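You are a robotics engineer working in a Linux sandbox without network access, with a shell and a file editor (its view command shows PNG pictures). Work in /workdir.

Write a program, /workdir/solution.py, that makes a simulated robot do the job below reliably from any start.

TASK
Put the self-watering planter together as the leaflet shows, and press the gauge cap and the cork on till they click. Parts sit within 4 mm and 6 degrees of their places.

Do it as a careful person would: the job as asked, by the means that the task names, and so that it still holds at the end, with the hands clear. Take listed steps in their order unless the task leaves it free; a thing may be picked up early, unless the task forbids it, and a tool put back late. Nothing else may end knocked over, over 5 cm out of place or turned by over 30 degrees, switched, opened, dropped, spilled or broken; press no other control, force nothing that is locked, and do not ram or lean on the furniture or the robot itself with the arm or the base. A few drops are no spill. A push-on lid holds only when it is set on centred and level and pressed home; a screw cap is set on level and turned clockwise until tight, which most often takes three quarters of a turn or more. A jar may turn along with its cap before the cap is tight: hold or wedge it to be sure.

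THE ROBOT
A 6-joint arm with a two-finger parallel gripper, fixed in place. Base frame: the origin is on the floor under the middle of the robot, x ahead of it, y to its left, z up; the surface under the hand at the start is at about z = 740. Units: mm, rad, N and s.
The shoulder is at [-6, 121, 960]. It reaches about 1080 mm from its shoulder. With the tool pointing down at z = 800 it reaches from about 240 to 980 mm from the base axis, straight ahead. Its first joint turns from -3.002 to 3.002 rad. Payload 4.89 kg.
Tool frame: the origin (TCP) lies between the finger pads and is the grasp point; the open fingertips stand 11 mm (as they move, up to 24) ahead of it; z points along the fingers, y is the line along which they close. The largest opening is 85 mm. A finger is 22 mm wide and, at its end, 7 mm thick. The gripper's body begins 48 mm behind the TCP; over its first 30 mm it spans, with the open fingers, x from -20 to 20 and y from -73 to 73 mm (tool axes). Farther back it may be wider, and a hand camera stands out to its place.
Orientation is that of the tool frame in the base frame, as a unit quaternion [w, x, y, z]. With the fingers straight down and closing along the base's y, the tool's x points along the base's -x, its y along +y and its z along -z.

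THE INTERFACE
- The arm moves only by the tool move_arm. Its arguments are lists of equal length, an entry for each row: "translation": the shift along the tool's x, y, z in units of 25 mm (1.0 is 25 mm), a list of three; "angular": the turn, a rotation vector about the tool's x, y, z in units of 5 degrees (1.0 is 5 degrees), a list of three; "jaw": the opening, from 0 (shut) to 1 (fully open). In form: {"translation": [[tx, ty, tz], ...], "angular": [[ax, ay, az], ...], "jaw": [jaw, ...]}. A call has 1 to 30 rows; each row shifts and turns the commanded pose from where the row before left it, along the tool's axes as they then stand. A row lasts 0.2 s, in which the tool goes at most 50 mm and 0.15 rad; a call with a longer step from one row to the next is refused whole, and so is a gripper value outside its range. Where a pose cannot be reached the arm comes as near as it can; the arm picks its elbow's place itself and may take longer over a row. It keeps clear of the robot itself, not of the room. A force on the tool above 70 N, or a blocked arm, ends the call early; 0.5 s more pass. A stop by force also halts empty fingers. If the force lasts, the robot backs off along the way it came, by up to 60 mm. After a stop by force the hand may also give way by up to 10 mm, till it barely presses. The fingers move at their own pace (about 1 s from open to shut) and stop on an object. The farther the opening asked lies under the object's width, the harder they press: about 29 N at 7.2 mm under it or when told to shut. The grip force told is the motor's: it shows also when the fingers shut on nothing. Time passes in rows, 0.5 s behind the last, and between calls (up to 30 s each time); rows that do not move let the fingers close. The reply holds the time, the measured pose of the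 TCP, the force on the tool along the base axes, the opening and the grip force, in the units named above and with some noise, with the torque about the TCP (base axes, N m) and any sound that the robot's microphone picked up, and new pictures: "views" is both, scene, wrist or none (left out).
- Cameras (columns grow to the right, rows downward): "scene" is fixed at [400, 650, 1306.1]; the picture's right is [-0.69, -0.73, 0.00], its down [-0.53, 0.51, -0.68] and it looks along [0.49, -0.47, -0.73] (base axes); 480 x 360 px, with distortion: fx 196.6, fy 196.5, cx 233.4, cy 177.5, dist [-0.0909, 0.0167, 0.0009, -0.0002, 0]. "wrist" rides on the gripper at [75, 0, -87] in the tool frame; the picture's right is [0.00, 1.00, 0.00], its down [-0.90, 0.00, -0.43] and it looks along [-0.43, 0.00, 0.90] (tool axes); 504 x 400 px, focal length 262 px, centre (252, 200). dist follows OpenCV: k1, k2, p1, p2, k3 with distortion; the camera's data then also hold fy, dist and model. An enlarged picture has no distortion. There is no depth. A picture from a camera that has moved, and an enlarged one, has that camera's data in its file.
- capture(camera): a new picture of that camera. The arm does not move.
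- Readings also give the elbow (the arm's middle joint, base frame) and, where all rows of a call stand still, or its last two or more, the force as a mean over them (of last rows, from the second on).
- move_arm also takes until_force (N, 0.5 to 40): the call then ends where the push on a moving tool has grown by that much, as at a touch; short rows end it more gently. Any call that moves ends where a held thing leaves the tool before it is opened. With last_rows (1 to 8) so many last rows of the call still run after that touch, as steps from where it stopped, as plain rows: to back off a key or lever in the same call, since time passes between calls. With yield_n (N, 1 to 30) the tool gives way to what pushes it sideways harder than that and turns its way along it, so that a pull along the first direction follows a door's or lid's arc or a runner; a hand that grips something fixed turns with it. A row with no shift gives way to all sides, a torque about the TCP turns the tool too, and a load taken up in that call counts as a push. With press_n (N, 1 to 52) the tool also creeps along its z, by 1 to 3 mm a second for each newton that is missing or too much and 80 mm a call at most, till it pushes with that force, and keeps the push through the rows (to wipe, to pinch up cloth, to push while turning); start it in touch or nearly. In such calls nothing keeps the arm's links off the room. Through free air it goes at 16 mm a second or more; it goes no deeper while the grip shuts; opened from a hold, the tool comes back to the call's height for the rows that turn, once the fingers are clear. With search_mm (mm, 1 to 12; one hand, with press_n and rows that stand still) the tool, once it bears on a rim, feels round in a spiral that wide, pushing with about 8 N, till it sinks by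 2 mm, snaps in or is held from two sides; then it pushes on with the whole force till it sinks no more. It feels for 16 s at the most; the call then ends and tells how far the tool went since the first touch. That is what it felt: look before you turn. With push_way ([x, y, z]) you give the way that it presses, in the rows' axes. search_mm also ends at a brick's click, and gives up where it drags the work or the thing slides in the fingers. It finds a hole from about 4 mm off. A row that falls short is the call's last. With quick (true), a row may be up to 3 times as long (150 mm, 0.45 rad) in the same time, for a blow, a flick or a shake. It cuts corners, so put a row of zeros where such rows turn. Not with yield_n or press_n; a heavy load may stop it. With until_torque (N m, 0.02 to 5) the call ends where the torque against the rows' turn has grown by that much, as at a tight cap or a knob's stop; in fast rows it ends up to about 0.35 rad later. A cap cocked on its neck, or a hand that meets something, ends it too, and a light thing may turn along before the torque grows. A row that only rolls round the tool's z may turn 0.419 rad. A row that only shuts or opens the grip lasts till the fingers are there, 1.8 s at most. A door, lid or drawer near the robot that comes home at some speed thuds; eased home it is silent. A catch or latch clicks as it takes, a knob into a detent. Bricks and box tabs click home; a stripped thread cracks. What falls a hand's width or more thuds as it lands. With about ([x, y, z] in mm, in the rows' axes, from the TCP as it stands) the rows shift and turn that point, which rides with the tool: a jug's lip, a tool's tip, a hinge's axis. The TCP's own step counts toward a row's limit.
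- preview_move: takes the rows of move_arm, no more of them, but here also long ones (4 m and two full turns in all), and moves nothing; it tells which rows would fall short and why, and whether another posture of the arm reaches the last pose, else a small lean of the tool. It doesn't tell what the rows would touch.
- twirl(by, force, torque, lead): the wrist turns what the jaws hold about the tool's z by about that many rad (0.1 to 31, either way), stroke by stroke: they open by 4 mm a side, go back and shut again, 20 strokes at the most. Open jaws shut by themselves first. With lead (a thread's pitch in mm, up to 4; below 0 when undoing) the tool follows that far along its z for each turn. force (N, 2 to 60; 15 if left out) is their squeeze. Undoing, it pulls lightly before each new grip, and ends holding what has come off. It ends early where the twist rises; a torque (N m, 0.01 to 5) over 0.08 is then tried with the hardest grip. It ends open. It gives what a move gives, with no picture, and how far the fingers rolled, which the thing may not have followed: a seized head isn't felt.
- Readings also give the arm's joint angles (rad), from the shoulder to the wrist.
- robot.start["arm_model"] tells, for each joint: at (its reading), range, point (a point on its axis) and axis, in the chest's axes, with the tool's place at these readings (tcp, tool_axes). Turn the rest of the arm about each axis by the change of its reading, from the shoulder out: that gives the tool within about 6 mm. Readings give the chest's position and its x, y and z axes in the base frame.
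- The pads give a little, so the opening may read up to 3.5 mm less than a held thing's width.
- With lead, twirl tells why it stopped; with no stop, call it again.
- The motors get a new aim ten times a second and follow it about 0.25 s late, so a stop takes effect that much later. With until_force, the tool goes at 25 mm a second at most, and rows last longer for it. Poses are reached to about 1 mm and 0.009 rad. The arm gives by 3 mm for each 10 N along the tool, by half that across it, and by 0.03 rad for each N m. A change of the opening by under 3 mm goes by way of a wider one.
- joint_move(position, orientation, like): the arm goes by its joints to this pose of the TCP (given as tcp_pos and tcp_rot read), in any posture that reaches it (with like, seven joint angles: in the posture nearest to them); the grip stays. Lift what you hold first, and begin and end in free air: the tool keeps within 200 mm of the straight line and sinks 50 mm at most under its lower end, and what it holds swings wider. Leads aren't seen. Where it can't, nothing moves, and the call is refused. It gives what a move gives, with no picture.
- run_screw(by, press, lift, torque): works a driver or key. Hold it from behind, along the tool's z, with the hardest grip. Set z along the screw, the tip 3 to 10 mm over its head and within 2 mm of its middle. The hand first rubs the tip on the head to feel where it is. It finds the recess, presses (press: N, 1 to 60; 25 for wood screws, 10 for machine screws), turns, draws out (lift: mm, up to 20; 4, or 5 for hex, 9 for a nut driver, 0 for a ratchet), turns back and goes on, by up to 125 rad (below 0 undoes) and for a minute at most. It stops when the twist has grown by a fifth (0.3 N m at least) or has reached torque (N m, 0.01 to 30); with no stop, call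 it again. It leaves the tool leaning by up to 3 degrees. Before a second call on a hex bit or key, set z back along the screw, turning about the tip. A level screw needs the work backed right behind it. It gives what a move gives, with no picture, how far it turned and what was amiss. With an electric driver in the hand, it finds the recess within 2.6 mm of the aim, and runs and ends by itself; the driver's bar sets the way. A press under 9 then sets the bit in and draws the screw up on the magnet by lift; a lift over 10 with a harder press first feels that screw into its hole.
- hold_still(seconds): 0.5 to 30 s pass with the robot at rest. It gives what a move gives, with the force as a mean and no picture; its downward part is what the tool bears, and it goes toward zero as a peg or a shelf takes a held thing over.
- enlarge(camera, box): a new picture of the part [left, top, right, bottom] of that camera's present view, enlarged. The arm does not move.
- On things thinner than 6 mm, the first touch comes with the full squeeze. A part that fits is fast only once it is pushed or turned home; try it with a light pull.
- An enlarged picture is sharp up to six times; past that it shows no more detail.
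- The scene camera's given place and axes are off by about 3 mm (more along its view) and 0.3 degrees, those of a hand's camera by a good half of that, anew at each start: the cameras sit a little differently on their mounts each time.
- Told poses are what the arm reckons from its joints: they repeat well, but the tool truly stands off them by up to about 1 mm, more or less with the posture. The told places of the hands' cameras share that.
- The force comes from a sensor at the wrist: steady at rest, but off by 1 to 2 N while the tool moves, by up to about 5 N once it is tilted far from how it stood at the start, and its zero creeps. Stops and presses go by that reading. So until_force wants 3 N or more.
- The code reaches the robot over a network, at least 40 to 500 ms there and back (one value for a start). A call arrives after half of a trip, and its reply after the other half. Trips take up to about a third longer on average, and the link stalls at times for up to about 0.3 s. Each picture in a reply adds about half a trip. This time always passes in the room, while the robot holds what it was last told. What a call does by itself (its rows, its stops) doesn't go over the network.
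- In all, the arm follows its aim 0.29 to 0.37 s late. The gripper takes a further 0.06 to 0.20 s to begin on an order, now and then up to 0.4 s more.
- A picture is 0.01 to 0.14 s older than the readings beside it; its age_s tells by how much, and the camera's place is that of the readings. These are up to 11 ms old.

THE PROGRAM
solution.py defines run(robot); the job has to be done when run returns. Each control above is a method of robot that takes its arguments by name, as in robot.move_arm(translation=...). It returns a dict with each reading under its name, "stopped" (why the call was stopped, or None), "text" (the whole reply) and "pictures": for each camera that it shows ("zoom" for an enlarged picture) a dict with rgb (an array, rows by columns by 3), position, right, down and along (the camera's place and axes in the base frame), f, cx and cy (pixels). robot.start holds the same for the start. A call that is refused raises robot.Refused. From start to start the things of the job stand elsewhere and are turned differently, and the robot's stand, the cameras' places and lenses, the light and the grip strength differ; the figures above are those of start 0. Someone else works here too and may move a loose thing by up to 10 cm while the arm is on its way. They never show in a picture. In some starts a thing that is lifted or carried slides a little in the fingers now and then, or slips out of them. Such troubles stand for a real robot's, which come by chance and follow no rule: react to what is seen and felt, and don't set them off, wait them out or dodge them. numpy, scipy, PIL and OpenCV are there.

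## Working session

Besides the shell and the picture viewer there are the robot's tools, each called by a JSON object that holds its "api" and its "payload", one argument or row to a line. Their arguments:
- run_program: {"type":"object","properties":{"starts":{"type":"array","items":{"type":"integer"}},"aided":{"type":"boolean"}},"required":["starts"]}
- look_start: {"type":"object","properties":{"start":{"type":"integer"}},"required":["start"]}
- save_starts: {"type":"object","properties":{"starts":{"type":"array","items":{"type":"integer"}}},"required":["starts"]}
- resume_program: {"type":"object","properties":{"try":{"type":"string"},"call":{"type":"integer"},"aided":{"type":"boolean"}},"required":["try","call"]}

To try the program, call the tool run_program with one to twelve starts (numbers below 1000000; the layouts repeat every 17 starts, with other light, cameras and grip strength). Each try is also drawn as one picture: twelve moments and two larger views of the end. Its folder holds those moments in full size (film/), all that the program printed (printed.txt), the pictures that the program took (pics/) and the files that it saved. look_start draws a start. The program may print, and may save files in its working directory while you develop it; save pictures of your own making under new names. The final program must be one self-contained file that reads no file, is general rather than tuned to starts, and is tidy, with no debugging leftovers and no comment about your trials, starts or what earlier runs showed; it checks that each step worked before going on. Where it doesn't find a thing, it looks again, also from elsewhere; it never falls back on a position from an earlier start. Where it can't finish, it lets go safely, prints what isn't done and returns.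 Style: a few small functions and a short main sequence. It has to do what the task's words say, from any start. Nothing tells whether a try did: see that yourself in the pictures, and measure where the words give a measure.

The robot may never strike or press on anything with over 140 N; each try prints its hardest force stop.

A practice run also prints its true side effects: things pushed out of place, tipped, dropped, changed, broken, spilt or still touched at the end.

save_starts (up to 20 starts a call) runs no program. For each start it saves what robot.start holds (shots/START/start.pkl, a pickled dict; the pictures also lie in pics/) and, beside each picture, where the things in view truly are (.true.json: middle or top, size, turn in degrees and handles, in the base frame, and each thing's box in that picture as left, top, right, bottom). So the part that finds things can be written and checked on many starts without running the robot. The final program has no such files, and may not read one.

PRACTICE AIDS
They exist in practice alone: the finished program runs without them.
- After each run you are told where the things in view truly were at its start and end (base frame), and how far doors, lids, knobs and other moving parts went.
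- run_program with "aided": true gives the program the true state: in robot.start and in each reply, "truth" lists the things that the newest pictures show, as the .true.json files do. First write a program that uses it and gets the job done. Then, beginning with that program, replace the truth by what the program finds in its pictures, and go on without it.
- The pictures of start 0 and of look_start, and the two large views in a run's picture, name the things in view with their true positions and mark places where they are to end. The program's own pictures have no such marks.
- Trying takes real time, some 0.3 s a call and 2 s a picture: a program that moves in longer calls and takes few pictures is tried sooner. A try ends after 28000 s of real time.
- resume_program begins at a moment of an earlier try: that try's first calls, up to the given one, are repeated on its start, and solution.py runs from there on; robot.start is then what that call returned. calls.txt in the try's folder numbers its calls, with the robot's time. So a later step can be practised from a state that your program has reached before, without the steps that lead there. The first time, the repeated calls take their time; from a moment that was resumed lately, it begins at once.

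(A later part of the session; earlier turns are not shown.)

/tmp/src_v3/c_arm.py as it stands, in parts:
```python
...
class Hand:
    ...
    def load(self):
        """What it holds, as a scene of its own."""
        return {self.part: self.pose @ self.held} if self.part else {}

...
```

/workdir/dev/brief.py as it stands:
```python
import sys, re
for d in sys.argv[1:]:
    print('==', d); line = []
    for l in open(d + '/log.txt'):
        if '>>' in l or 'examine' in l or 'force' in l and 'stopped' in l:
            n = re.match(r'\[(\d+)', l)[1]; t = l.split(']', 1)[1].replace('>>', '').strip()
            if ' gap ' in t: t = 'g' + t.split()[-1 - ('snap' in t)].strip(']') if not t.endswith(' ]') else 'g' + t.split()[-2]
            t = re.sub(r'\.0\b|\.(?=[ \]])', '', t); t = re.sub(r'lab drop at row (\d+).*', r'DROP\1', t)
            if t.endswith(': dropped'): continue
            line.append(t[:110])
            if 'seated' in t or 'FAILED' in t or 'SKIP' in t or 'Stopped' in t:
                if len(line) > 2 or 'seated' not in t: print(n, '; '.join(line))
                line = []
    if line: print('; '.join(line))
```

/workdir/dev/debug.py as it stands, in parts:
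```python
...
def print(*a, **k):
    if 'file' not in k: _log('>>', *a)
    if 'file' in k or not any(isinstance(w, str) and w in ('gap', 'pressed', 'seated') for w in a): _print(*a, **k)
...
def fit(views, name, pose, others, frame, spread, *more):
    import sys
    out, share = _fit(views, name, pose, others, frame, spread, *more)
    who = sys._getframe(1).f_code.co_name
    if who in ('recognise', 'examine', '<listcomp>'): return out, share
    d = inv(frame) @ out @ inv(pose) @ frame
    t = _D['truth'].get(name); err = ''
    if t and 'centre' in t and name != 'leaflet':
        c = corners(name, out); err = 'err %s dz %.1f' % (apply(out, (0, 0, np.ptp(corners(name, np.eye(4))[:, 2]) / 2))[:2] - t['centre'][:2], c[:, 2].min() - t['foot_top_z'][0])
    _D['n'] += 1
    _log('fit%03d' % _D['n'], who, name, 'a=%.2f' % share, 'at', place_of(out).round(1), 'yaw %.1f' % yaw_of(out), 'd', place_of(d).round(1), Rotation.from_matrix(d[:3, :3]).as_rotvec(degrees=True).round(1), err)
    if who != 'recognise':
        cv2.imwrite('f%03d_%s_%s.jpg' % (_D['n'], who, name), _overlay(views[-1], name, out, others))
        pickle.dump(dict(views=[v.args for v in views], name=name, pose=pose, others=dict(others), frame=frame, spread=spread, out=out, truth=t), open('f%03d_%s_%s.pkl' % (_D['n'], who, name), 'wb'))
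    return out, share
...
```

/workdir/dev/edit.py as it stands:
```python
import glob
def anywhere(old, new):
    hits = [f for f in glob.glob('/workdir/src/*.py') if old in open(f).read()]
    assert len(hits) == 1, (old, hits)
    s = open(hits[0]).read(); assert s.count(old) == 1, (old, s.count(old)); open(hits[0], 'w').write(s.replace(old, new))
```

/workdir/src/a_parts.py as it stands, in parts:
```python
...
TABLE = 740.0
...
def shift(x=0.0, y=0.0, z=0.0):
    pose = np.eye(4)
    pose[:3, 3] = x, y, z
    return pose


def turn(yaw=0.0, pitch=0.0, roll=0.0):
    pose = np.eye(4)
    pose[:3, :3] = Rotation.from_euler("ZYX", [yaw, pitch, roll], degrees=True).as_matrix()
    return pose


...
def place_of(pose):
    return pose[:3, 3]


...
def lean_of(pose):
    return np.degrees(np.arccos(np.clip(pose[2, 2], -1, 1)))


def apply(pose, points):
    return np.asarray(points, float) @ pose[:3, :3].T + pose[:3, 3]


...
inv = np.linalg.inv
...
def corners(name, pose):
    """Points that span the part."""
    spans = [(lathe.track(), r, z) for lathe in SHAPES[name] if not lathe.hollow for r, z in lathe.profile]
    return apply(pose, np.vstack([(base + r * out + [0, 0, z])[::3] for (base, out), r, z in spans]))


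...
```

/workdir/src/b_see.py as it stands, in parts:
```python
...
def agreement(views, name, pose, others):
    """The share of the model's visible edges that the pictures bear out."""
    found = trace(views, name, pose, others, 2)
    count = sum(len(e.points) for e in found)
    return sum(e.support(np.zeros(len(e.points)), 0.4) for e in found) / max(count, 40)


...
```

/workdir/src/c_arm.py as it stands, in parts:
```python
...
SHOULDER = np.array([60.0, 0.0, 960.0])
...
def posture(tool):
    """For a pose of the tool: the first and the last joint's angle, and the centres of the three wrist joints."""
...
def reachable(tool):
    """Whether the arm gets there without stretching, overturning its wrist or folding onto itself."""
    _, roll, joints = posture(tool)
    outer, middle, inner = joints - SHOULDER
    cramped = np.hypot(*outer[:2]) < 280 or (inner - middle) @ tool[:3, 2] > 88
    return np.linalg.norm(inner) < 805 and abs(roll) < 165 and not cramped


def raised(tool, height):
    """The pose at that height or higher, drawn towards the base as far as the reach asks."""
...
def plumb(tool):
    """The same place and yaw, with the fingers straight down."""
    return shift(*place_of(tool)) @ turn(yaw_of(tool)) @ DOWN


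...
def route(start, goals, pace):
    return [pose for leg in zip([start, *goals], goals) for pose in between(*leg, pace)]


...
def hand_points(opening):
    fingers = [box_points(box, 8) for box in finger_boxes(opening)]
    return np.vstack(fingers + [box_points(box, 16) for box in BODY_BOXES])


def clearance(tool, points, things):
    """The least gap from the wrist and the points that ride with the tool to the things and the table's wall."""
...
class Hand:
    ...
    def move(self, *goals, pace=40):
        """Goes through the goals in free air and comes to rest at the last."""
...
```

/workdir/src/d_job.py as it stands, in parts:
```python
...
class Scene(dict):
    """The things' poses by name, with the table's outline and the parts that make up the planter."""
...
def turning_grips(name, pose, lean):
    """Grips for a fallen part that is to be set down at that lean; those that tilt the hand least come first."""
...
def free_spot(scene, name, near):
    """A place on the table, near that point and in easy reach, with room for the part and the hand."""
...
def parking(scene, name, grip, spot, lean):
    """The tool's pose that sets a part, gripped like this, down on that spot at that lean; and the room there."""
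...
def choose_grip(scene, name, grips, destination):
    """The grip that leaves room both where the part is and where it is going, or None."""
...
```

```bash
cd /workdir && sed -i "s/ or 'force' in l and 'stopped' in l/ or 'passed its limit' in l or 'blocked' in l/" dev/brief.py && tail -32 runs/035_start60/log.txt | grep -v recog | cut -c1-190; grep "truth wick" runs/035_start51/log.txt | tail -4; grep -n "wick" runs/035_start60/log.txt | grep "measure_held\|is_seated\|truth wick" | tail -14 | cut -c1-170; ls runs/035_start60/film
```

```text
[221 794s]       mv 5  [862.2, 186.4, 850.7] F [-0.6, 0.6, -4.0] w 56.7   
[222 801s]    truth wick [770.0, 289.0, 767.0] -> [736.0, 282.0, 765.0] 72.0 0 [747.0, 784.0]
[222 801s]    truth cover [771.0, 251.0, 827.0] -> [723.0, 246.0, 827.0] -107.0 0 [809.0, 845.0]
[222 801s]    truth green [871.0, 184.0, 843.0] -> [577.0, 150.0, 891.0] -64.0 78 [848.0, 935.0]
[222 801s]    truth trough [771.0, 250.0, 777.0] -> [724.0, 245.0, 777.0] -107.0 0 [740.0, 815.0]
[222 801s]       mv 30  [581.2, 151.1, 899.7] F [-0.5, -0.3, -2.5] w 56.1   
[223 806s]    truth green [577.0, 150.0, 891.0] -> [578.0, 175.0, 848.0] -149.0 93 [812.0, 885.0]
[223 806s]       mv 17  [580.7, 169.6, 855.1] F [-1.5, -0.6, -0.9] w 56.1   
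[224 806s] fit042 measure_held green a=0.26 at [577.  176.8 796. ] yaw 134.7 d [-0.1  0.3  9.7] [  0.2 -14.2  -0. ] err [-7.89 13.56] dz -21.0
[225 808s]    truth green [578.0, 175.0, 848.0] -> [583.0, 168.0, 825.0] -146.0 106 [779.0, 871.0]
[225 808s]       mv 7  [586.0, 160.8, 830.5] F [-5.8, 1.4, 24.6] w 56.1   
[226 810s]       mv 2  [586.1, 160.6, 831.0] F [-9.1, 3.5, 44.8] w 56.1   
[227 811s]       mv 2  [586.0, 160.5, 830.8] F [-8.8, 5.1, 66.2] w 56.1   
[228 812s]       mv 4  [586.0, 160.4, 830.3] F [-5.0, -1.8, 4.8] w 56.1  stopped in row 2: the force on the tool passed its limit at 84 N (the readings are from af 
[228 812s] >> Stopped: the arm met something (stopped in row 2: the force on the tool passed its limit at 84 N (the readings are from after the stop); the commanded pose is now the measured 
[229 814s]    truth green [583.0, 167.0, 825.0] -> [584.0, 142.0, 849.0] -146.0 107 [800.0, 897.0]
[229 814s]       mv 6  [588.3, 135.7, 853.7] F [-1.6, -0.9, -1.1] w 56.1   
[230 815s]       mv 2  [588.3, 135.7, 853.8] F [-1.5, -0.7, -1.0] w 56.1   
[231 816s]       mv 2  [586.9, 135.4, 854.6] F [-1.5, -0.8, -1.4] w 56.1   
[232 816s] fit043 measure_held green a=0.26 at [566.6 172.2 796.9] yaw 134.5 d [-5.   1.3  7.8] [-0.2 14.9  0. ] err [-9.02 18.17] dz -9.3
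[233 822s]    truth green [583.0, 142.0, 849.0] -> [585.0, 173.0, 829.0] -29.0 92 [794.0, 865.0]
[233 822s]       mv 23  [588.3, 177.9, 836.4] F [-1.0, 0.3, -4.2] w 56.1   
[234 824s]    truth green [585.0, 173.0, 829.0] -> [585.0, 173.0, 816.0] -29.0 92 [780.0, 852.0]
[234 824s]       mv 3  [588.3, 177.8, 822.9] F [-3.1, -1.2, 10.3] w 56.1   
[235 825s]       mv 2  [588.3, 177.6, 822.6] F [-4.8, -3.4, 24.7] w 56.1   
[236 826s]       mv 2  [588.3, 177.5, 822.6] F [-6.0, -4.0, 37.2] w 56.1   
[237 827s]       mv 19 {'until_force': 4} [588.6, 178.0, 821.8] F [-3.5, 0.3, -0.1] w 56.1  stopped in row 3: the force on the tool changed by as much as was asked; the commanded pos 
[238 828s]    truth green [586.0, 173.0, 815.0] -> [602.0, 203.0, 770.0] -34.0 79 [726.0, 813.0]
[238 828s]       mv 2  [588.7, 178.0, 821.7] F [-0.5, 0.2, -2.7] w 76.3   
[239 830s]       mv 7  [589.4, 178.1, 896.5] F [-0.8, -0.1, -3.0] w 76.3   
[240 832s]       mv 5  [590.2, 178.4, 1050.0] F [-0.8, -0.1, -3.2] w 76.3   
[240 832s] cpu 361.23856181499997
[83 235s]    truth wick [680.0, 339.0, 955.0] -> [771.0, 338.0, 865.0] -89.0 180 [846.0, 884.0]
[85 237s]    truth wick [771.0, 338.0, 865.0] -> [770.0, 341.0, 837.0] -90.0 179 [819.0, 856.0]
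[86 244s]    truth wick [770.0, 341.0, 837.0] -> [770.0, 341.0, 787.0] -90.0 179 [768.0, 806.0]
[87 248s]    truth wick [770.0, 341.0, 787.0] -> [771.0, 341.0, 766.0] -90.0 180 [747.0, 784.0]
160:[107 366s] fit021 measure_held wick a=0.80 at [770.1 289.1 844.6] yaw 89.8 d [-0.1 -0.   0.1] [-0.1  0.3 -0. ] err [0.03 0.27] dz 0.9
161:[108 368s]    truth wick [770.0, 289.0, 864.0] -> [770.0, 290.0, 837.0] 90.0 0 [818.0, 856.0]
163:[109 375s]    truth wick [770.0, 290.0, 837.0] -> [770.0, 289.0, 788.0] 90.0 0 [769.0, 807.0]
165:[110 378s]    truth wick [770.0, 289.0, 788.0] -> [770.0, 289.0, 769.0] 90.0 0 [750.0, 788.0]
171:[114 401s]    truth wick [770.0, 289.0, 768.0] -> [768.0, 290.0, 870.0] 89.0 1 [850.0, 891.0]
173:[115 402s]    truth wick [768.0, 290.0, 870.0] -> [770.0, 288.0, 874.0] 89.0 1 [853.0, 894.0]
175:[116 404s]    truth wick [770.0, 288.0, 874.0] -> [680.0, 265.0, 938.0] 90.0 33 [871.0, 1005.0]
178:[118 407s]    truth wick [680.0, 265.0, 938.0] -> [771.0, 289.0, 863.0] 90.0 1 [842.0, 883.0]
180:[119 407s] fit023 measure_held wick a=0.82 at [770.6 289.5 843.9] yaw 90.3 d [-0.3 -0.   0.7] [-0.5  0.6 -0.2] err [-0.27  0.75] dz 1.5
181:[120 409s]    truth wick [771.0, 289.0, 863.0] -> [770.0, 289.0, 838.0] 90.0 1 [819.0, 857.0]
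183:[121 416s]    truth wick [770.0, 289.0, 838.0] -> [771.0, 289.0, 788.0] 90.0 1 [768.0, 807.0]
185:[122 419s]    truth wick [771.0, 289.0, 788.0] -> [771.0, 290.0, 769.0] 90.0 0 [750.0, 788.0]
197:[133 453s] fit024 is_seated wick a=0.78 at [771.1 288.6 748.6] yaw -91.0 d [-0.4 -1.1  1.6] [-1.1 -1.7 -0.8] err [ 0.57 -0.04] dz 0.4
324:[222 801s]    truth wick [770.0, 289.0, 767.0] -> [736.0, 282.0, 765.0] 72.0 0 [747.0, 784.0]
00_0s.png
01_42s.png
02_67s.png
03_84s.png
04_136s.png
05_173s.png
06_298s.png
07_363s.png
08_445s.png
09_565s.png
10_699s.png
11_832s.png
```

View /workdir/runs/035_start60/film.png

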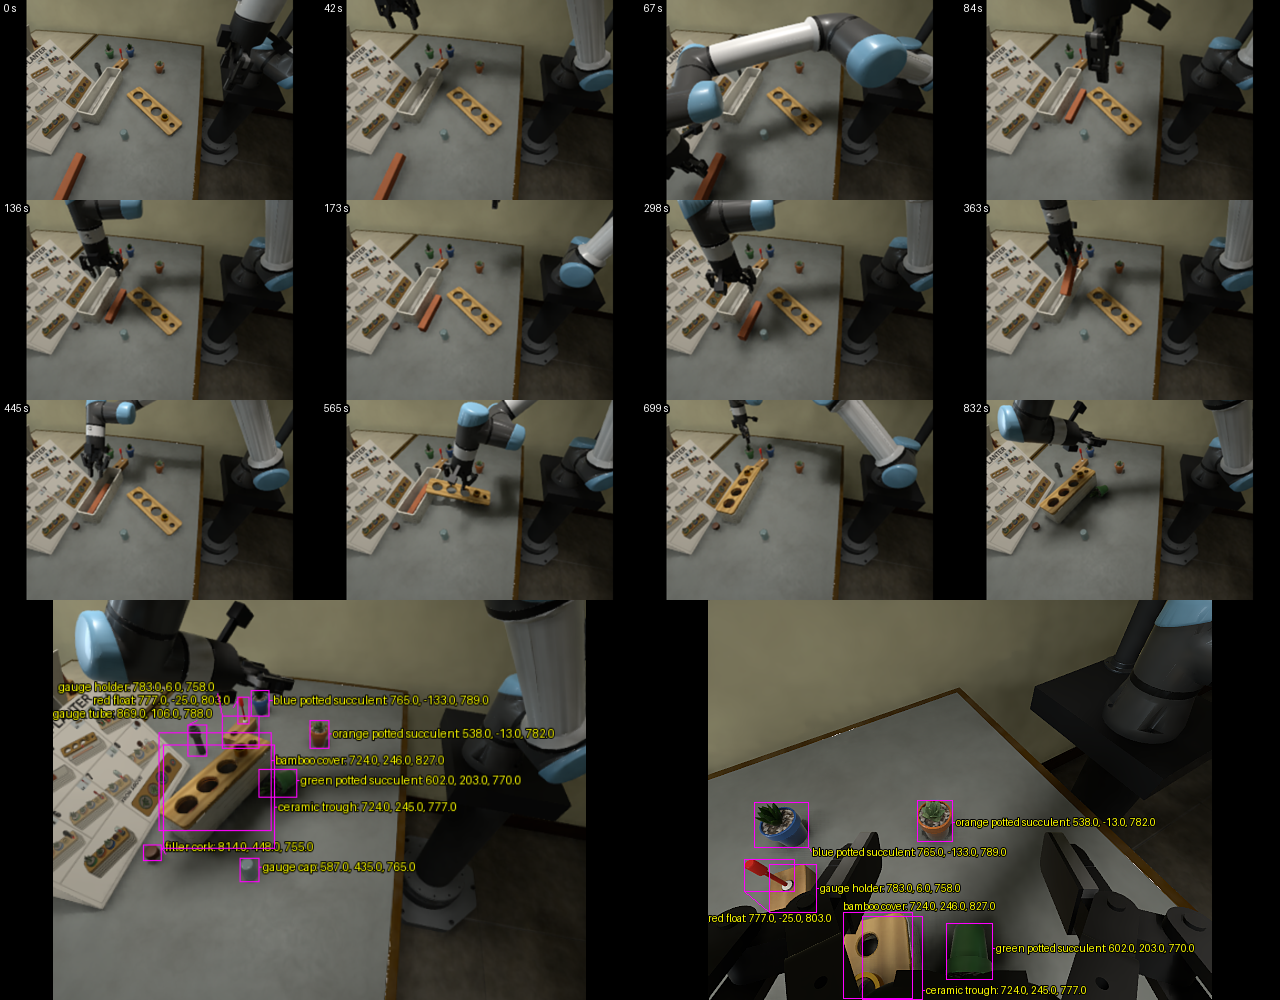

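```bash
cd /workdir && grep -A6 "fit041" runs/035_start60/log.txt | cut -c1-170; cat > /tmp/t60.py <<'EOF'
exec(open('/workdir/dev/replay.py').read())
d = pickle.load(open(glob.glob('/workdir/runs/035_start60/f041*.pkl')[0], 'rb'))
table = pickle.load(open(sorted(glob.glob('/workdir/runs/035_start60/r*_green.pkl'))[-1], 'rb'))['table']
scene = Scene(d['others'], table); name = 'green'; pose = scene[name]
spot = free_spot(scene, name, place_of(pose))
grip = choose_grip(scene, name, turning_grips(name, pose, 0), lambda grip: parking(scene, name, grip, spot, 0))
tool = shift(z=50) @ d['out'] @ inv(grip.held); del scene[name]
goal, room = parking(scene, name, grip, spot, 0); goal = shift(z=60) @ goal
print('start', place_of(tool), tool[:3, 2], 'roll %.0f' % posture(tool)[1], 'goal', place_of(goal), goal[:3, 2], 'roll %.0f' % posture(goal)[1], room)
points = np.vstack([hand_points(56), corners(name, grip.held)])
for plan in ([tool, goal], [tool, plumb(tool), plumb(goal), goal]):
    for height in range(900, 1200, 50):
        way = [raised(p, height) for p in plan]; r = route(way[0], way, 30)
        c = [clearance(p, points, scene) for p in r]; k = int(np.argmin(c))
        print(height, '%.0f' % min(c), k, len(c), place_of(r[k]), 'roll %.0f' % posture(r[k])[1], 'reach %.0f' % np.linalg.norm(posture(r[k])[2][2] - SHOULDER))
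EOF
python3 /tmp/t60.py
```

```text
[217 785s] fit041 track green a=0.79 at [834.3 183.9 751.5] yaw -0.2 d [-0.7  0.6 -0.7] [ 0.  -0.3 -0.1] err [-0.56  0.75] dz 12.0
[218 787s]       mv 2  [864.3, 193.8, 844.4] F [-0.3, 0.9, -1.7] w 76.3   
[219 789s]       mv 9 {'until_force': 6} [862.3, 186.7, 800.8] F [0.2, 1.1, -1.6] w 76.3   
[220 792s]       mv 2  [862.3, 186.6, 800.9] F [-0.3, 1.2, -1.7] w 56.7   
[221 794s]    truth green [871.0, 184.0, 793.0] -> [871.0, 184.0, 843.0] 64.0 42 [776.0, 911.0]
[221 794s]       mv 5  [862.2, 186.4, 850.7] F [-0.6, 0.6, -4.0] w 56.7   
[222 801s]    truth wick [770.0, 289.0, 767.0] -> [736.0, 282.0, 765.0] 72.0 0 [747.0, 784.0]
start [862.48 186.85 851.33] [ 0.35 -0.23 -0.91] roll 165 goal [580.97 169.4  856.08] [-0.45  0.77 -0.45] roll -25 24.107476631494336
900 -6 11 37 [776.46 181.52 900.  ] roll 82 reach 698
950 40 10 37 [784.28 182.   950.  ] roll 90 reach 701
1000 95 0 37 [ 862.48  186.85 1000.  ] roll 165 reach 690
1050 -inf 18 37 [ 721.72  178.13 1050.  ] roll 35 reach 808
1100 -inf 15 37 [ 745.18  179.58 1100.  ] roll 53 reach 806
1150 -inf 13 37 [ 760.82  180.55 1150.  ] roll 67 reach 811
900 13 14 45 [771.67 181.22 900.  ] roll 91 reach 648
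950 53 4 45 [862.48 186.85 950.  ] roll 165 reach 750
1000 84 4 45 [ 862.48  186.85 1000.  ] roll 165 reach 767
1050 190 44 45 [ 580.97  169.4  1050.  ] roll -25 reach 622
1100 190 44 45 [ 580.97  169.4  1100.  ] roll -25 reach 646
1150 -inf 4 51 [ 750.13  160.69 1150.  ] roll 165 reach 687
```

```bash
cd /workdir && sed -n 150,198p runs/035_start60/log.txt | grep -v "truth wick" | cut -c1-165; grep -m1 mount runs/035_start60/log.txt
```

```text
[101 357s]       mv 5 {'until_force': 9} [770.2, 248.8, 803.2] F [-1.7, -0.9, -2.0] w 30.1  stopped in row 4: the force on the tool changed by as much as was asked; 
[102 358s]       mv 5 {'until_force': 12} [770.1, 248.9, 803.2] F [-1.4, -0.2, -2.1] w 30.1  stopped in row 4: the force on the tool changed by as much as was asked;
[102 358s] >> wick gap [ 0.1 -0.5  2.7] 
[103 361s]       mv 9  [770.1, 248.7, 907.8] F [-1.0, -0.3, -2.8] w 30.1   
[104 363s]       mv 8  [680.2, 248.8, 988.9] F [-0.4, 0.4, -3.5] w 30.1   
[105 363s] fit020 track trough a=0.84 at [770.  250.1 740. ] yaw -90.1 d [-0.1 -0.   0. ] [0. 0. 0.] err [0.03 0.07] dz 0.0
[106 366s]       mv 7  [769.8, 248.8, 898.3] F [-0.9, 0.0, -2.2] w 30.1   
[107 366s] fit021 measure_held wick a=0.80 at [770.1 289.1 844.6] yaw 89.8 d [-0.1 -0.   0.1] [-0.1  0.3 -0. ] err [0.03 0.27] dz 0.9
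[108 368s]       mv 4  [770.1, 249.5, 871.9] F [-0.9, 0.4, -1.7] w 30.1   
[109 375s]       mv 30 {'until_force': 6} [769.6, 248.6, 822.3] F [-0.7, -0.2, -2.2] w 30.1   
[110 378s]       mv 16 {'until_force': 6} [770.1, 248.9, 803.3] F [-0.7, -0.4, -1.9] w 30.1  stopped in row 14: the force on the tool changed by as much as was asked
[111 380s]       mv 5 {'until_force': 9} [769.7, 248.8, 803.2] F [-0.9, -0.2, -2.5] w 30.1  stopped in row 4: the force on the tool changed by as much as was asked; 
[112 381s]       mv 5 {'until_force': 12} [769.9, 248.7, 803.2] F [-4.8, -0.1, 1.6] w 30.1  stopped in row 5: the force on the tool changed by as much as was asked; 
[113 398s]       mv 3 {'press_n': 12, 'search_mm': 2} [769.5, 248.8, 803.1] F [2.3, -1.4, 6.7] w 30.1   
[113 398s] >> wick gap [-0.5 -0.5  2.7] 
[114 401s]       mv 9  [767.8, 249.5, 905.5] F [-1.2, -0.1, -2.7] w 30.1   
[115 402s]       mv 2  [769.0, 248.2, 908.7] F [-0.7, 0.2, -2.7] w 30.1   
[116 404s]       mv 8  [680.1, 249.1, 989.3] F [-0.5, 0.3, -3.5] w 30.1   
[117 404s] fit022 track trough a=0.84 at [770.5 250.2 740. ] yaw -90.2 d [-0.1  0.5  0. ] [ 0.   0.  -0.1] err [0.52 0.22] dz 0.0
[118 407s]       mv 7  [770.9, 248.8, 898.3] F [-0.9, 0.0, -2.4] w 30.1   
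[119 407s] fit023 measure_held wick a=0.82 at [770.6 289.5 843.9] yaw 90.3 d [-0.3 -0.   0.7] [-0.5  0.6 -0.2] err [-0.27  0.75] dz 1.5
[120 409s]       mv 4  [770.2, 248.7, 872.7] F [-0.4, -0.1, -2.0] w 30.1   
[121 416s]       mv 30 {'until_force': 6} [770.5, 248.8, 822.6] F [-0.3, -0.2, -2.4] w 30.1   
[122 419s]       mv 16 {'until_force': 6} [770.7, 248.9, 803.5] F [-1.7, -0.2, -1.5] w 30.1  stopped in row 15: the force on the tool changed by as much as was asked
[123 421s]       mv 5 {'until_force': 9} [770.6, 248.8, 803.5] F [-0.8, -0.3, -2.1] w 30.1  stopped in row 4: the force on the tool changed by as much as was asked; 
[124 422s]       mv 5 {'until_force': 12} [770.7, 248.8, 803.5] F [-1.8, -0.8, -1.2] w 30.1  stopped in row 5: the force on the tool changed by as much as was asked;
[125 440s]       mv 3 {'press_n': 12, 'search_mm': 2} [769.4, 247.9, 803.1] F [-1.6, -4.0, 7.4] w 30.1   
[125 440s] >> wick gap [-1.1 -0.8  2.3] 
[126 442s]       mv 2  [769.4, 248.2, 803.2] F [-0.8, 0.2, 0.1] w 37.5   
[127 445s]       mv 9  [769.3, 248.7, 906.7] F [-1.0, 0.2, -0.4] w 37.5   
[128 446s]       mv 2  [769.3, 248.6, 906.7] F [-1.3, 0.4, 0.1] w 37.5   
[129 447s]       mv 2  [769.2, 248.7, 907.3] F [-0.7, 0.4, 0.0] w 37.5   
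[130 449s]       mv 8  [770.3, 290.5, 873.0] F [-0.8, 0.3, 0.1] w 84.9   
[132 453s]       mv 16  [770.1, 291.4, 873.4] F [-0.7, 0.4, 0.2] w 84.9   
[133 453s] fit024 is_seated wick a=0.78 at [771.1 288.6 748.6] yaw -91.0 d [-0.4 -1.1  1.6] [-1.1 -1.7 -0.8] err [ 0.57 -0.04] dz 0.4
[133 453s] >> wick seated 
[22 60s] mount [-0.25  1.86 -0.53] [-0.07 -0.22  0.  ] trough [770.   250.07 740.  ] -89.93770745311353
```

```bash
cd /workdir && python3 - <<'EOF'
exec(open('/workdir/dev/edit.py').read())
anywhere('''def reachable(tool):
    """Whether the arm gets there without stretching, overturning its wrist or folding onto itself."""
    _, roll, joints = posture(tool)
    outer, middle, inner = joints - SHOULDER
    cramped = np.hypot(*outer[:2]) < 280 or (inner - middle) @ tool[:3, 2] > 88
    return np.linalg.norm(inner) < 805 and abs(roll) < 165 and not cramped
''', '''def margins(tool):
    """How far the arm is there from stretching out, overturning its wrist and folding onto itself."""
    _, roll, joints = posture(tool)
    outer, middle, inner = joints - SHOULDER
    fold = min(np.hypot(*outer[:2]) - 280, 88 - (inner - middle) @ tool[:3, 2])
    return 805 - np.linalg.norm(inner), 165 - abs(roll), fold
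''')
anywhere("while not reachable(tool) and np.hypot(*tool[:2, 3]) > 600:", "while margins(tool)[0] < 0 and np.hypot(*tool[:2, 3]) > 600:")
anywhere('''    """The least gap from the wrist and the points that ride with the tool to the things and the table's wall."""
    world, joints = apply(tool, points), posture(tool)[2]
    if not reachable(tool) or world[:, 2].min() < TABLE + 1:
        return -np.inf
    wall = things.table[:, 1].min() - 25
    gaps = [joints[:, 2].min() - TABLE - 70, joints[:, 1].min() - wall - 70, world[:, 1].min() - wall]
''', '''    """The least gap from the wrist and the points that ride with the tool to the things and the table's wall.

    It falls steeply below zero where the pose is beyond the arm or a point dips into the table.
    """
    world, joints, wall = apply(tool, points), posture(tool)[2], things.table[:, 1].min() - 25
    gaps = [30 + 30 * min(margins(tool)), 100 * (world[:, 2].min() - TABLE - 1),
            joints[:, 2].min() - TABLE - 70, joints[:, 1].min() - wall - 70, world[:, 1].min() - wall]
    if min(gaps) < -200:
        return min(gaps)
''')
anywhere('''        self.width = reply["width"]
''', '''        self.width, self.force = reply["width"], np.linalg.norm(reply["wrist_force"])
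''')
anywhere("            if miss < 1.5:\n", "            if miss < 1.5 or self.force > 12:\n")
anywhere("    hand.move(shift(z=12) @ goal, pace=10)\n", "")
anywhere('''    """A part's pose near the guess, however it lies, by its colour's outline and then its edges; and its agreement."""
''', '''    """A part's pose near the guess, however it lies, by its colour's outline and then its edges; and its agreement."""
    def merit(result):
        pose, share = result
        sunk = max(TABLE - 3 - corners(name, pose)[:, 2].min(), 0)
        return share - 0.05 * sunk - 0.1 * (lean_of(pose) > 135)

''')
anywhere('''    fits = [fit(views, name, pose @ inv(middle), others, pose, spread, 2) for pose in poses[:40]]
    return max(fits, key=lambda result: result[1])
''', '''    return max((fit(views, name, pose @ inv(middle), others, pose, spread, 2) for pose in poses[:40]), key=merit)
''')
EOF
sed -i "s/'<listcomp>'/'<genexpr>'/" dev/debug.py; grep -n "reachable" -r src dev/*.py | grep -v "dev/v[14]"; sed -i 's/start = /start = /' /tmp/t60.py; cat >> /tmp/t60.py <<'EOF'
for extra in (0, 1, 3):
    t2 = shift(*place_of(tool)) @ turn(extra) @ shift(*-place_of(tool)) @ tool
    print('roll', posture(t2)[1], [round(min(clearance(p, points, scene) for p in route(w[0], w, 30))) for w in ([raised(p, h) for p in plan] for plan in ([t2, goal], [t2, plumb(t2), plumb(goal), goal]) for h in range(900, 1200, 25))])
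EOF
python3 /tmp/t60.py | tail -3
```

```text
roll 164.59728281101465 [-6, 15, 40, 42, 42, -106, -394, -702, -1029, -1373, -1734, -2112, 13, 36, 40, 40, 40, 40, 40, 40, 37, 33, 26, 22]
roll 165.68089613534556 [-6, 10, 10, 10, 10, -96, -385, -693, -1020, -1365, -1727, -2105, 10, 10, 10, 10, 10, 10, 10, 10, 7, 3, -4, -8]
roll 167.84204598325147 [-55, -55, -55, -55, -55, -81, -369, -677, -1003, -1347, -1709, -2088, -55, -55, -55, -55, -55, -55, -55, -55, -55, -57, -64, -68]
```

```bash
cd /workdir && ls && wc -l src/*.py && cat src/c_arm.py
```

```text
dev
pics
runs
shots
solution.py
src
start0
  239 src/a_parts.py
  359 src/b_see.py
  203 src/c_arm.py
  499 src/d_job.py
 1300 total
# ---------------------------------------------------------------- the arm

SHOULDER = np.array([60.0, 0.0, 960.0])
DOWN = turn(pitch=180)
OPEN = 85.0


def posture(tool):
    """For a pose of the tool: the first and the last joint's angle, and the centres of the three wrist joints."""
    wrist = apply(tool, (0, 0, -242))
    x, y, _ = wrist - SHOULDER
    swing = np.degrees(np.arctan2(y, x) - np.arcsin(134 / max(np.hypot(x, y), 134)))
    side = turn(swing)[:3, 1]
    link = np.cross(side, tool[:3, 2])
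    link *= 100 / np.linalg.norm(link)
    roll = np.degrees(np.arctan2(link @ tool[:3, 1], link @ tool[:3, 0]))
    return swing, roll, np.array([wrist, wrist + link, wrist + link - 134 * side])


def margins(tool):
    """How far the arm is there from stretching out, overturning its wrist and folding onto itself."""
    _, roll, joints = posture(tool)
    outer, middle, inner = joints - SHOULDER
    fold = min(np.hypot(*outer[:2]) - 280, 88 - (inner - middle) @ tool[:3, 2])
    return 805 - np.linalg.norm(inner), 165 - abs(roll), fold


def raised(tool, height):
    """The pose at that height or higher, drawn towards the base as far as the reach asks."""
    tool = shift(z=max(height - tool[2, 3], 0)) @ tool
    inward = shift(*(SHOULDER - place_of(tool))[:2] / 80)
    while margins(tool)[0] < 0 and np.hypot(*tool[:2, 3]) > 600:
        tool = inward @ tool
    return tool


def above(tool, rise):
    """The pose drawn back upwards, in the plane of the pads."""
    return shift(*np.cross(tool[:3, 1], np.cross([0, 0, rise], tool[:3, 1]))) @ tool


def plumb(tool):
    """The same place and yaw, with the fingers straight down."""
    return shift(*place_of(tool)) @ turn(yaw_of(tool)) @ DOWN


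def heading(tool):
    """The tool's yaw, counted the way that the wrist turns to get there."""
    swing, roll, _ = posture(tool)
    return swing + roll + wrap(yaw_of(tool) - swing - roll)


def between(start, goal, pace):
    """Poses up to goal, pace mm apart at most."""
    yaws = heading(start), heading(goal)
    first, last = (Rotation.from_matrix((turn(-yaw) @ p)[:3, :3]) for yaw, p in zip(yaws, (start, goal)))
    lean, way = (first.inv() * last).as_rotvec(), place_of(goal) - place_of(start)
    angle = abs(yaws[1] - yaws[0]) + np.degrees(np.linalg.norm(lean))
    count = int(max(np.linalg.norm(way) / pace, angle / min(pace, 7.5))) + 1
    for share in np.arange(1, count + 1) / count:
        pose = shift(*(place_of(start) + share * way)) @ turn(yaws[0] + share * (yaws[1] - yaws[0]))
        pose[:3, :3] = pose[:3, :3] @ (first * Rotation.from_rotvec(share * lean)).as_matrix()
        yield pose


def route(start, goals, pace):
    return [pose for leg in zip([start, *goals], goals) for pose in between(*leg, pace)]


def roomiest(options, room, enough):
    """The first option with enough room, else the one with the most; and its room."""
    best = None
    for option in options:
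        gap = room(option)
        if best is None or gap > best[1]:
            best = option, gap
        if gap >= enough:
            break
    return best or (None, -np.inf)


def hand_points(opening):
    fingers = [box_points(box, 8) for box in finger_boxes(opening)]
    return np.vstack(fingers + [box_points(box, 16) for box in BODY_BOXES])


def clearance(tool, points, things):
    """The least gap from the wrist and the points that ride with the tool to the things and the table's wall.

    It falls steeply below zero where the pose is beyond the arm or a point dips into the table.
    """
    world, joints, wall = apply(tool, points), posture(tool)[2], things.table[:, 1].min() - 25
    gaps = [30 + 30 * min(margins(tool)), 100 * (world[:, 2].min() - TABLE - 1),
            joints[:, 2].min() - TABLE - 70, joints[:, 1].min() - wall - 70, world[:, 1].min() - wall]
    if min(gaps) < -200:
        return min(gaps)
    for name, pose in things.items():
        gaps.append(distance(name, pose, joints).min() - 70)
        if distance(name, pose, world[::40]).min() < 110:
            gaps.append(distance(name, pose, world).min())
    return min(gaps)


class Hand:
    """The gripper with its camera.

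    pose is where it was measured and aim where it is commanded to be; part names what it holds,
    and held is that part's pose in the tool frame.
    """

    def __init__(self, robot):
        self.robot, self.opening, self.mount = robot, OPEN, np.eye(4)
        self.part, self.held, self.clicked = None, None, False
        self.note(robot.start)
        self.aim = self.pose
        self.lens = View(robot.start["pictures"]["wrist"], self.pose, self.width, self.mount)
        self.eye = inv(self.pose) @ self.lens.camera

    def note(self, reply):
        self.pose = shift(*reply["tcp_pos"])
        self.pose[:3, :3] = Rotation.from_quat(np.roll(reply["tcp_rot"], -1)).as_matrix()
        self.width, self.force = reply["width"], np.linalg.norm(reply["wrist_force"])
        self.clicked |= any(sound in str(reply.get("heard")) for sound in ("snap", "click"))

    def points(self):
        """Points that span the hand and what it holds, in the tool frame."""
        points = hand_points(max(self.width, self.opening))
        return np.vstack([points, corners(self.part, self.held)]) if self.part else points

    def follow(self, poses, **options):
        """Runs one row for each pose; tells why it stopped, if it did."""
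        for batch in (poses[k:k + 30] for k in range(0, len(poses), 30)):
            rows = np.array([step_of(inv(a) @ b) for a, b in zip([self.aim, *batch], batch)])
            try:
                reply = self.robot.move_arm(translation=(rows[:, :3] / 25).tolist(), angular=(rows[:, 3:] / 5).tolist(),
                                            jaw=[self.opening / OPEN] * len(rows), **options)
            except self.robot.Refused as refusal:
                raise Trouble(f"a move was refused ({refusal})") from None
            self.note(reply)
            error = step_of(inv(batch[-1]) @ self.pose)
            lost = reply["stopped"] or "press_n" in options or np.abs(error).max() > 2.5
            self.aim = self.pose if lost else batch[-1] @ nudge(error / 4)
            if self.part and (self.width < 4 or "left the tool" in str(reply["stopped"])):
                self.part = None
                raise Trouble("it slipped out of the fingers")
            if reply["stopped"]:
                return reply["stopped"]
        return None

    def move(self, *goals, pace=40):
        """Goes through the goals in free air and comes to rest at the last."""
        for _ in range(3):
            if stopped := self.follow(route(self.aim, goals, pace) + [goals[-1]]):
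                raise Blocked(f"the arm met something ({stopped})")
            miss = np.linalg.norm(place_of(self.pose) - place_of(goals[-1]))
            if miss > 25:
                raise Trouble("it is out of reach")
            if miss < 1.5 or self.force > 12:
                return
            goals = goals[-1:]

    def lift(self, rise):
        self.move(raised(self.aim, self.aim[2, 3] + rise), pace=15)

    def travel(self, goal, things):
        """Up, across and down, by the lowest way on which hand and load pass well clear."""
        points, plans = self.points(), ([self.pose, goal], [self.pose, plumb(self.pose), plumb(goal), goal])
        ways = ([raised(pose, height) for pose in plan] for plan in plans for height in range(900, 1200, 25))
        way, _ = roomiest(ways, lambda way: min(clearance(pose, points, things) for pose in route(way[0], way, 30)), 30)
        self.move(*way, goal)

    def feel(self, goal, pace, force=6):
        """Goes towards goal till it touches something."""
        self.follow(list(between(self.aim, goal, pace)), until_force=force)

    def press(self, force, rows, slide=(0, 0, 0), **options):
        """Presses straight down, and slides by so much meanwhile."""
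        poses = [shift(*way) @ self.aim for way in np.linspace((0, 0, 0), slide, rows)]
        self.follow(poses, press_n=force, push_way=(-self.pose[2, :3]).tolist(), **options)

    def grip(self, opening):
        self.part, self.opening = None, float(min(opening, OPEN))
        self.follow([self.aim] * 2)

    def look(self, points=None):
        """A picture, enlarged round the points if any are given."""
        size = self.lens.size
        low, span = 0 * size, size
        if points is not None:
            camera = self.pose @ self.eye @ self.mount
            pixels = np.clip(self.lens.pixels(points, camera), 0, size)
            border = 12 * self.lens.f / np.linalg.norm(points.mean(0) - place_of(camera))
            span = size * np.clip(((np.ptp(pixels, axis=0) + 2 * border) / size).max(), 0.25, 1)
            low = np.clip((pixels.min(0) + pixels.max(0) - span) / 2, 0, size - span)
        reply = self.robot.enlarge(camera="wrist", box=np.rint([*low, *(low + span)]).astype(int).tolist())
        return View(reply["pictures"]["zoom"], self.pose, self.width, self.mount)

    def look_past(self, points=None):
        """Such a picture with what it holds masked."""
        view = self.look(points)
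        if self.part:
            view.mask(view.free, corners(self.part, self.pose @ self.held))
        return view
```

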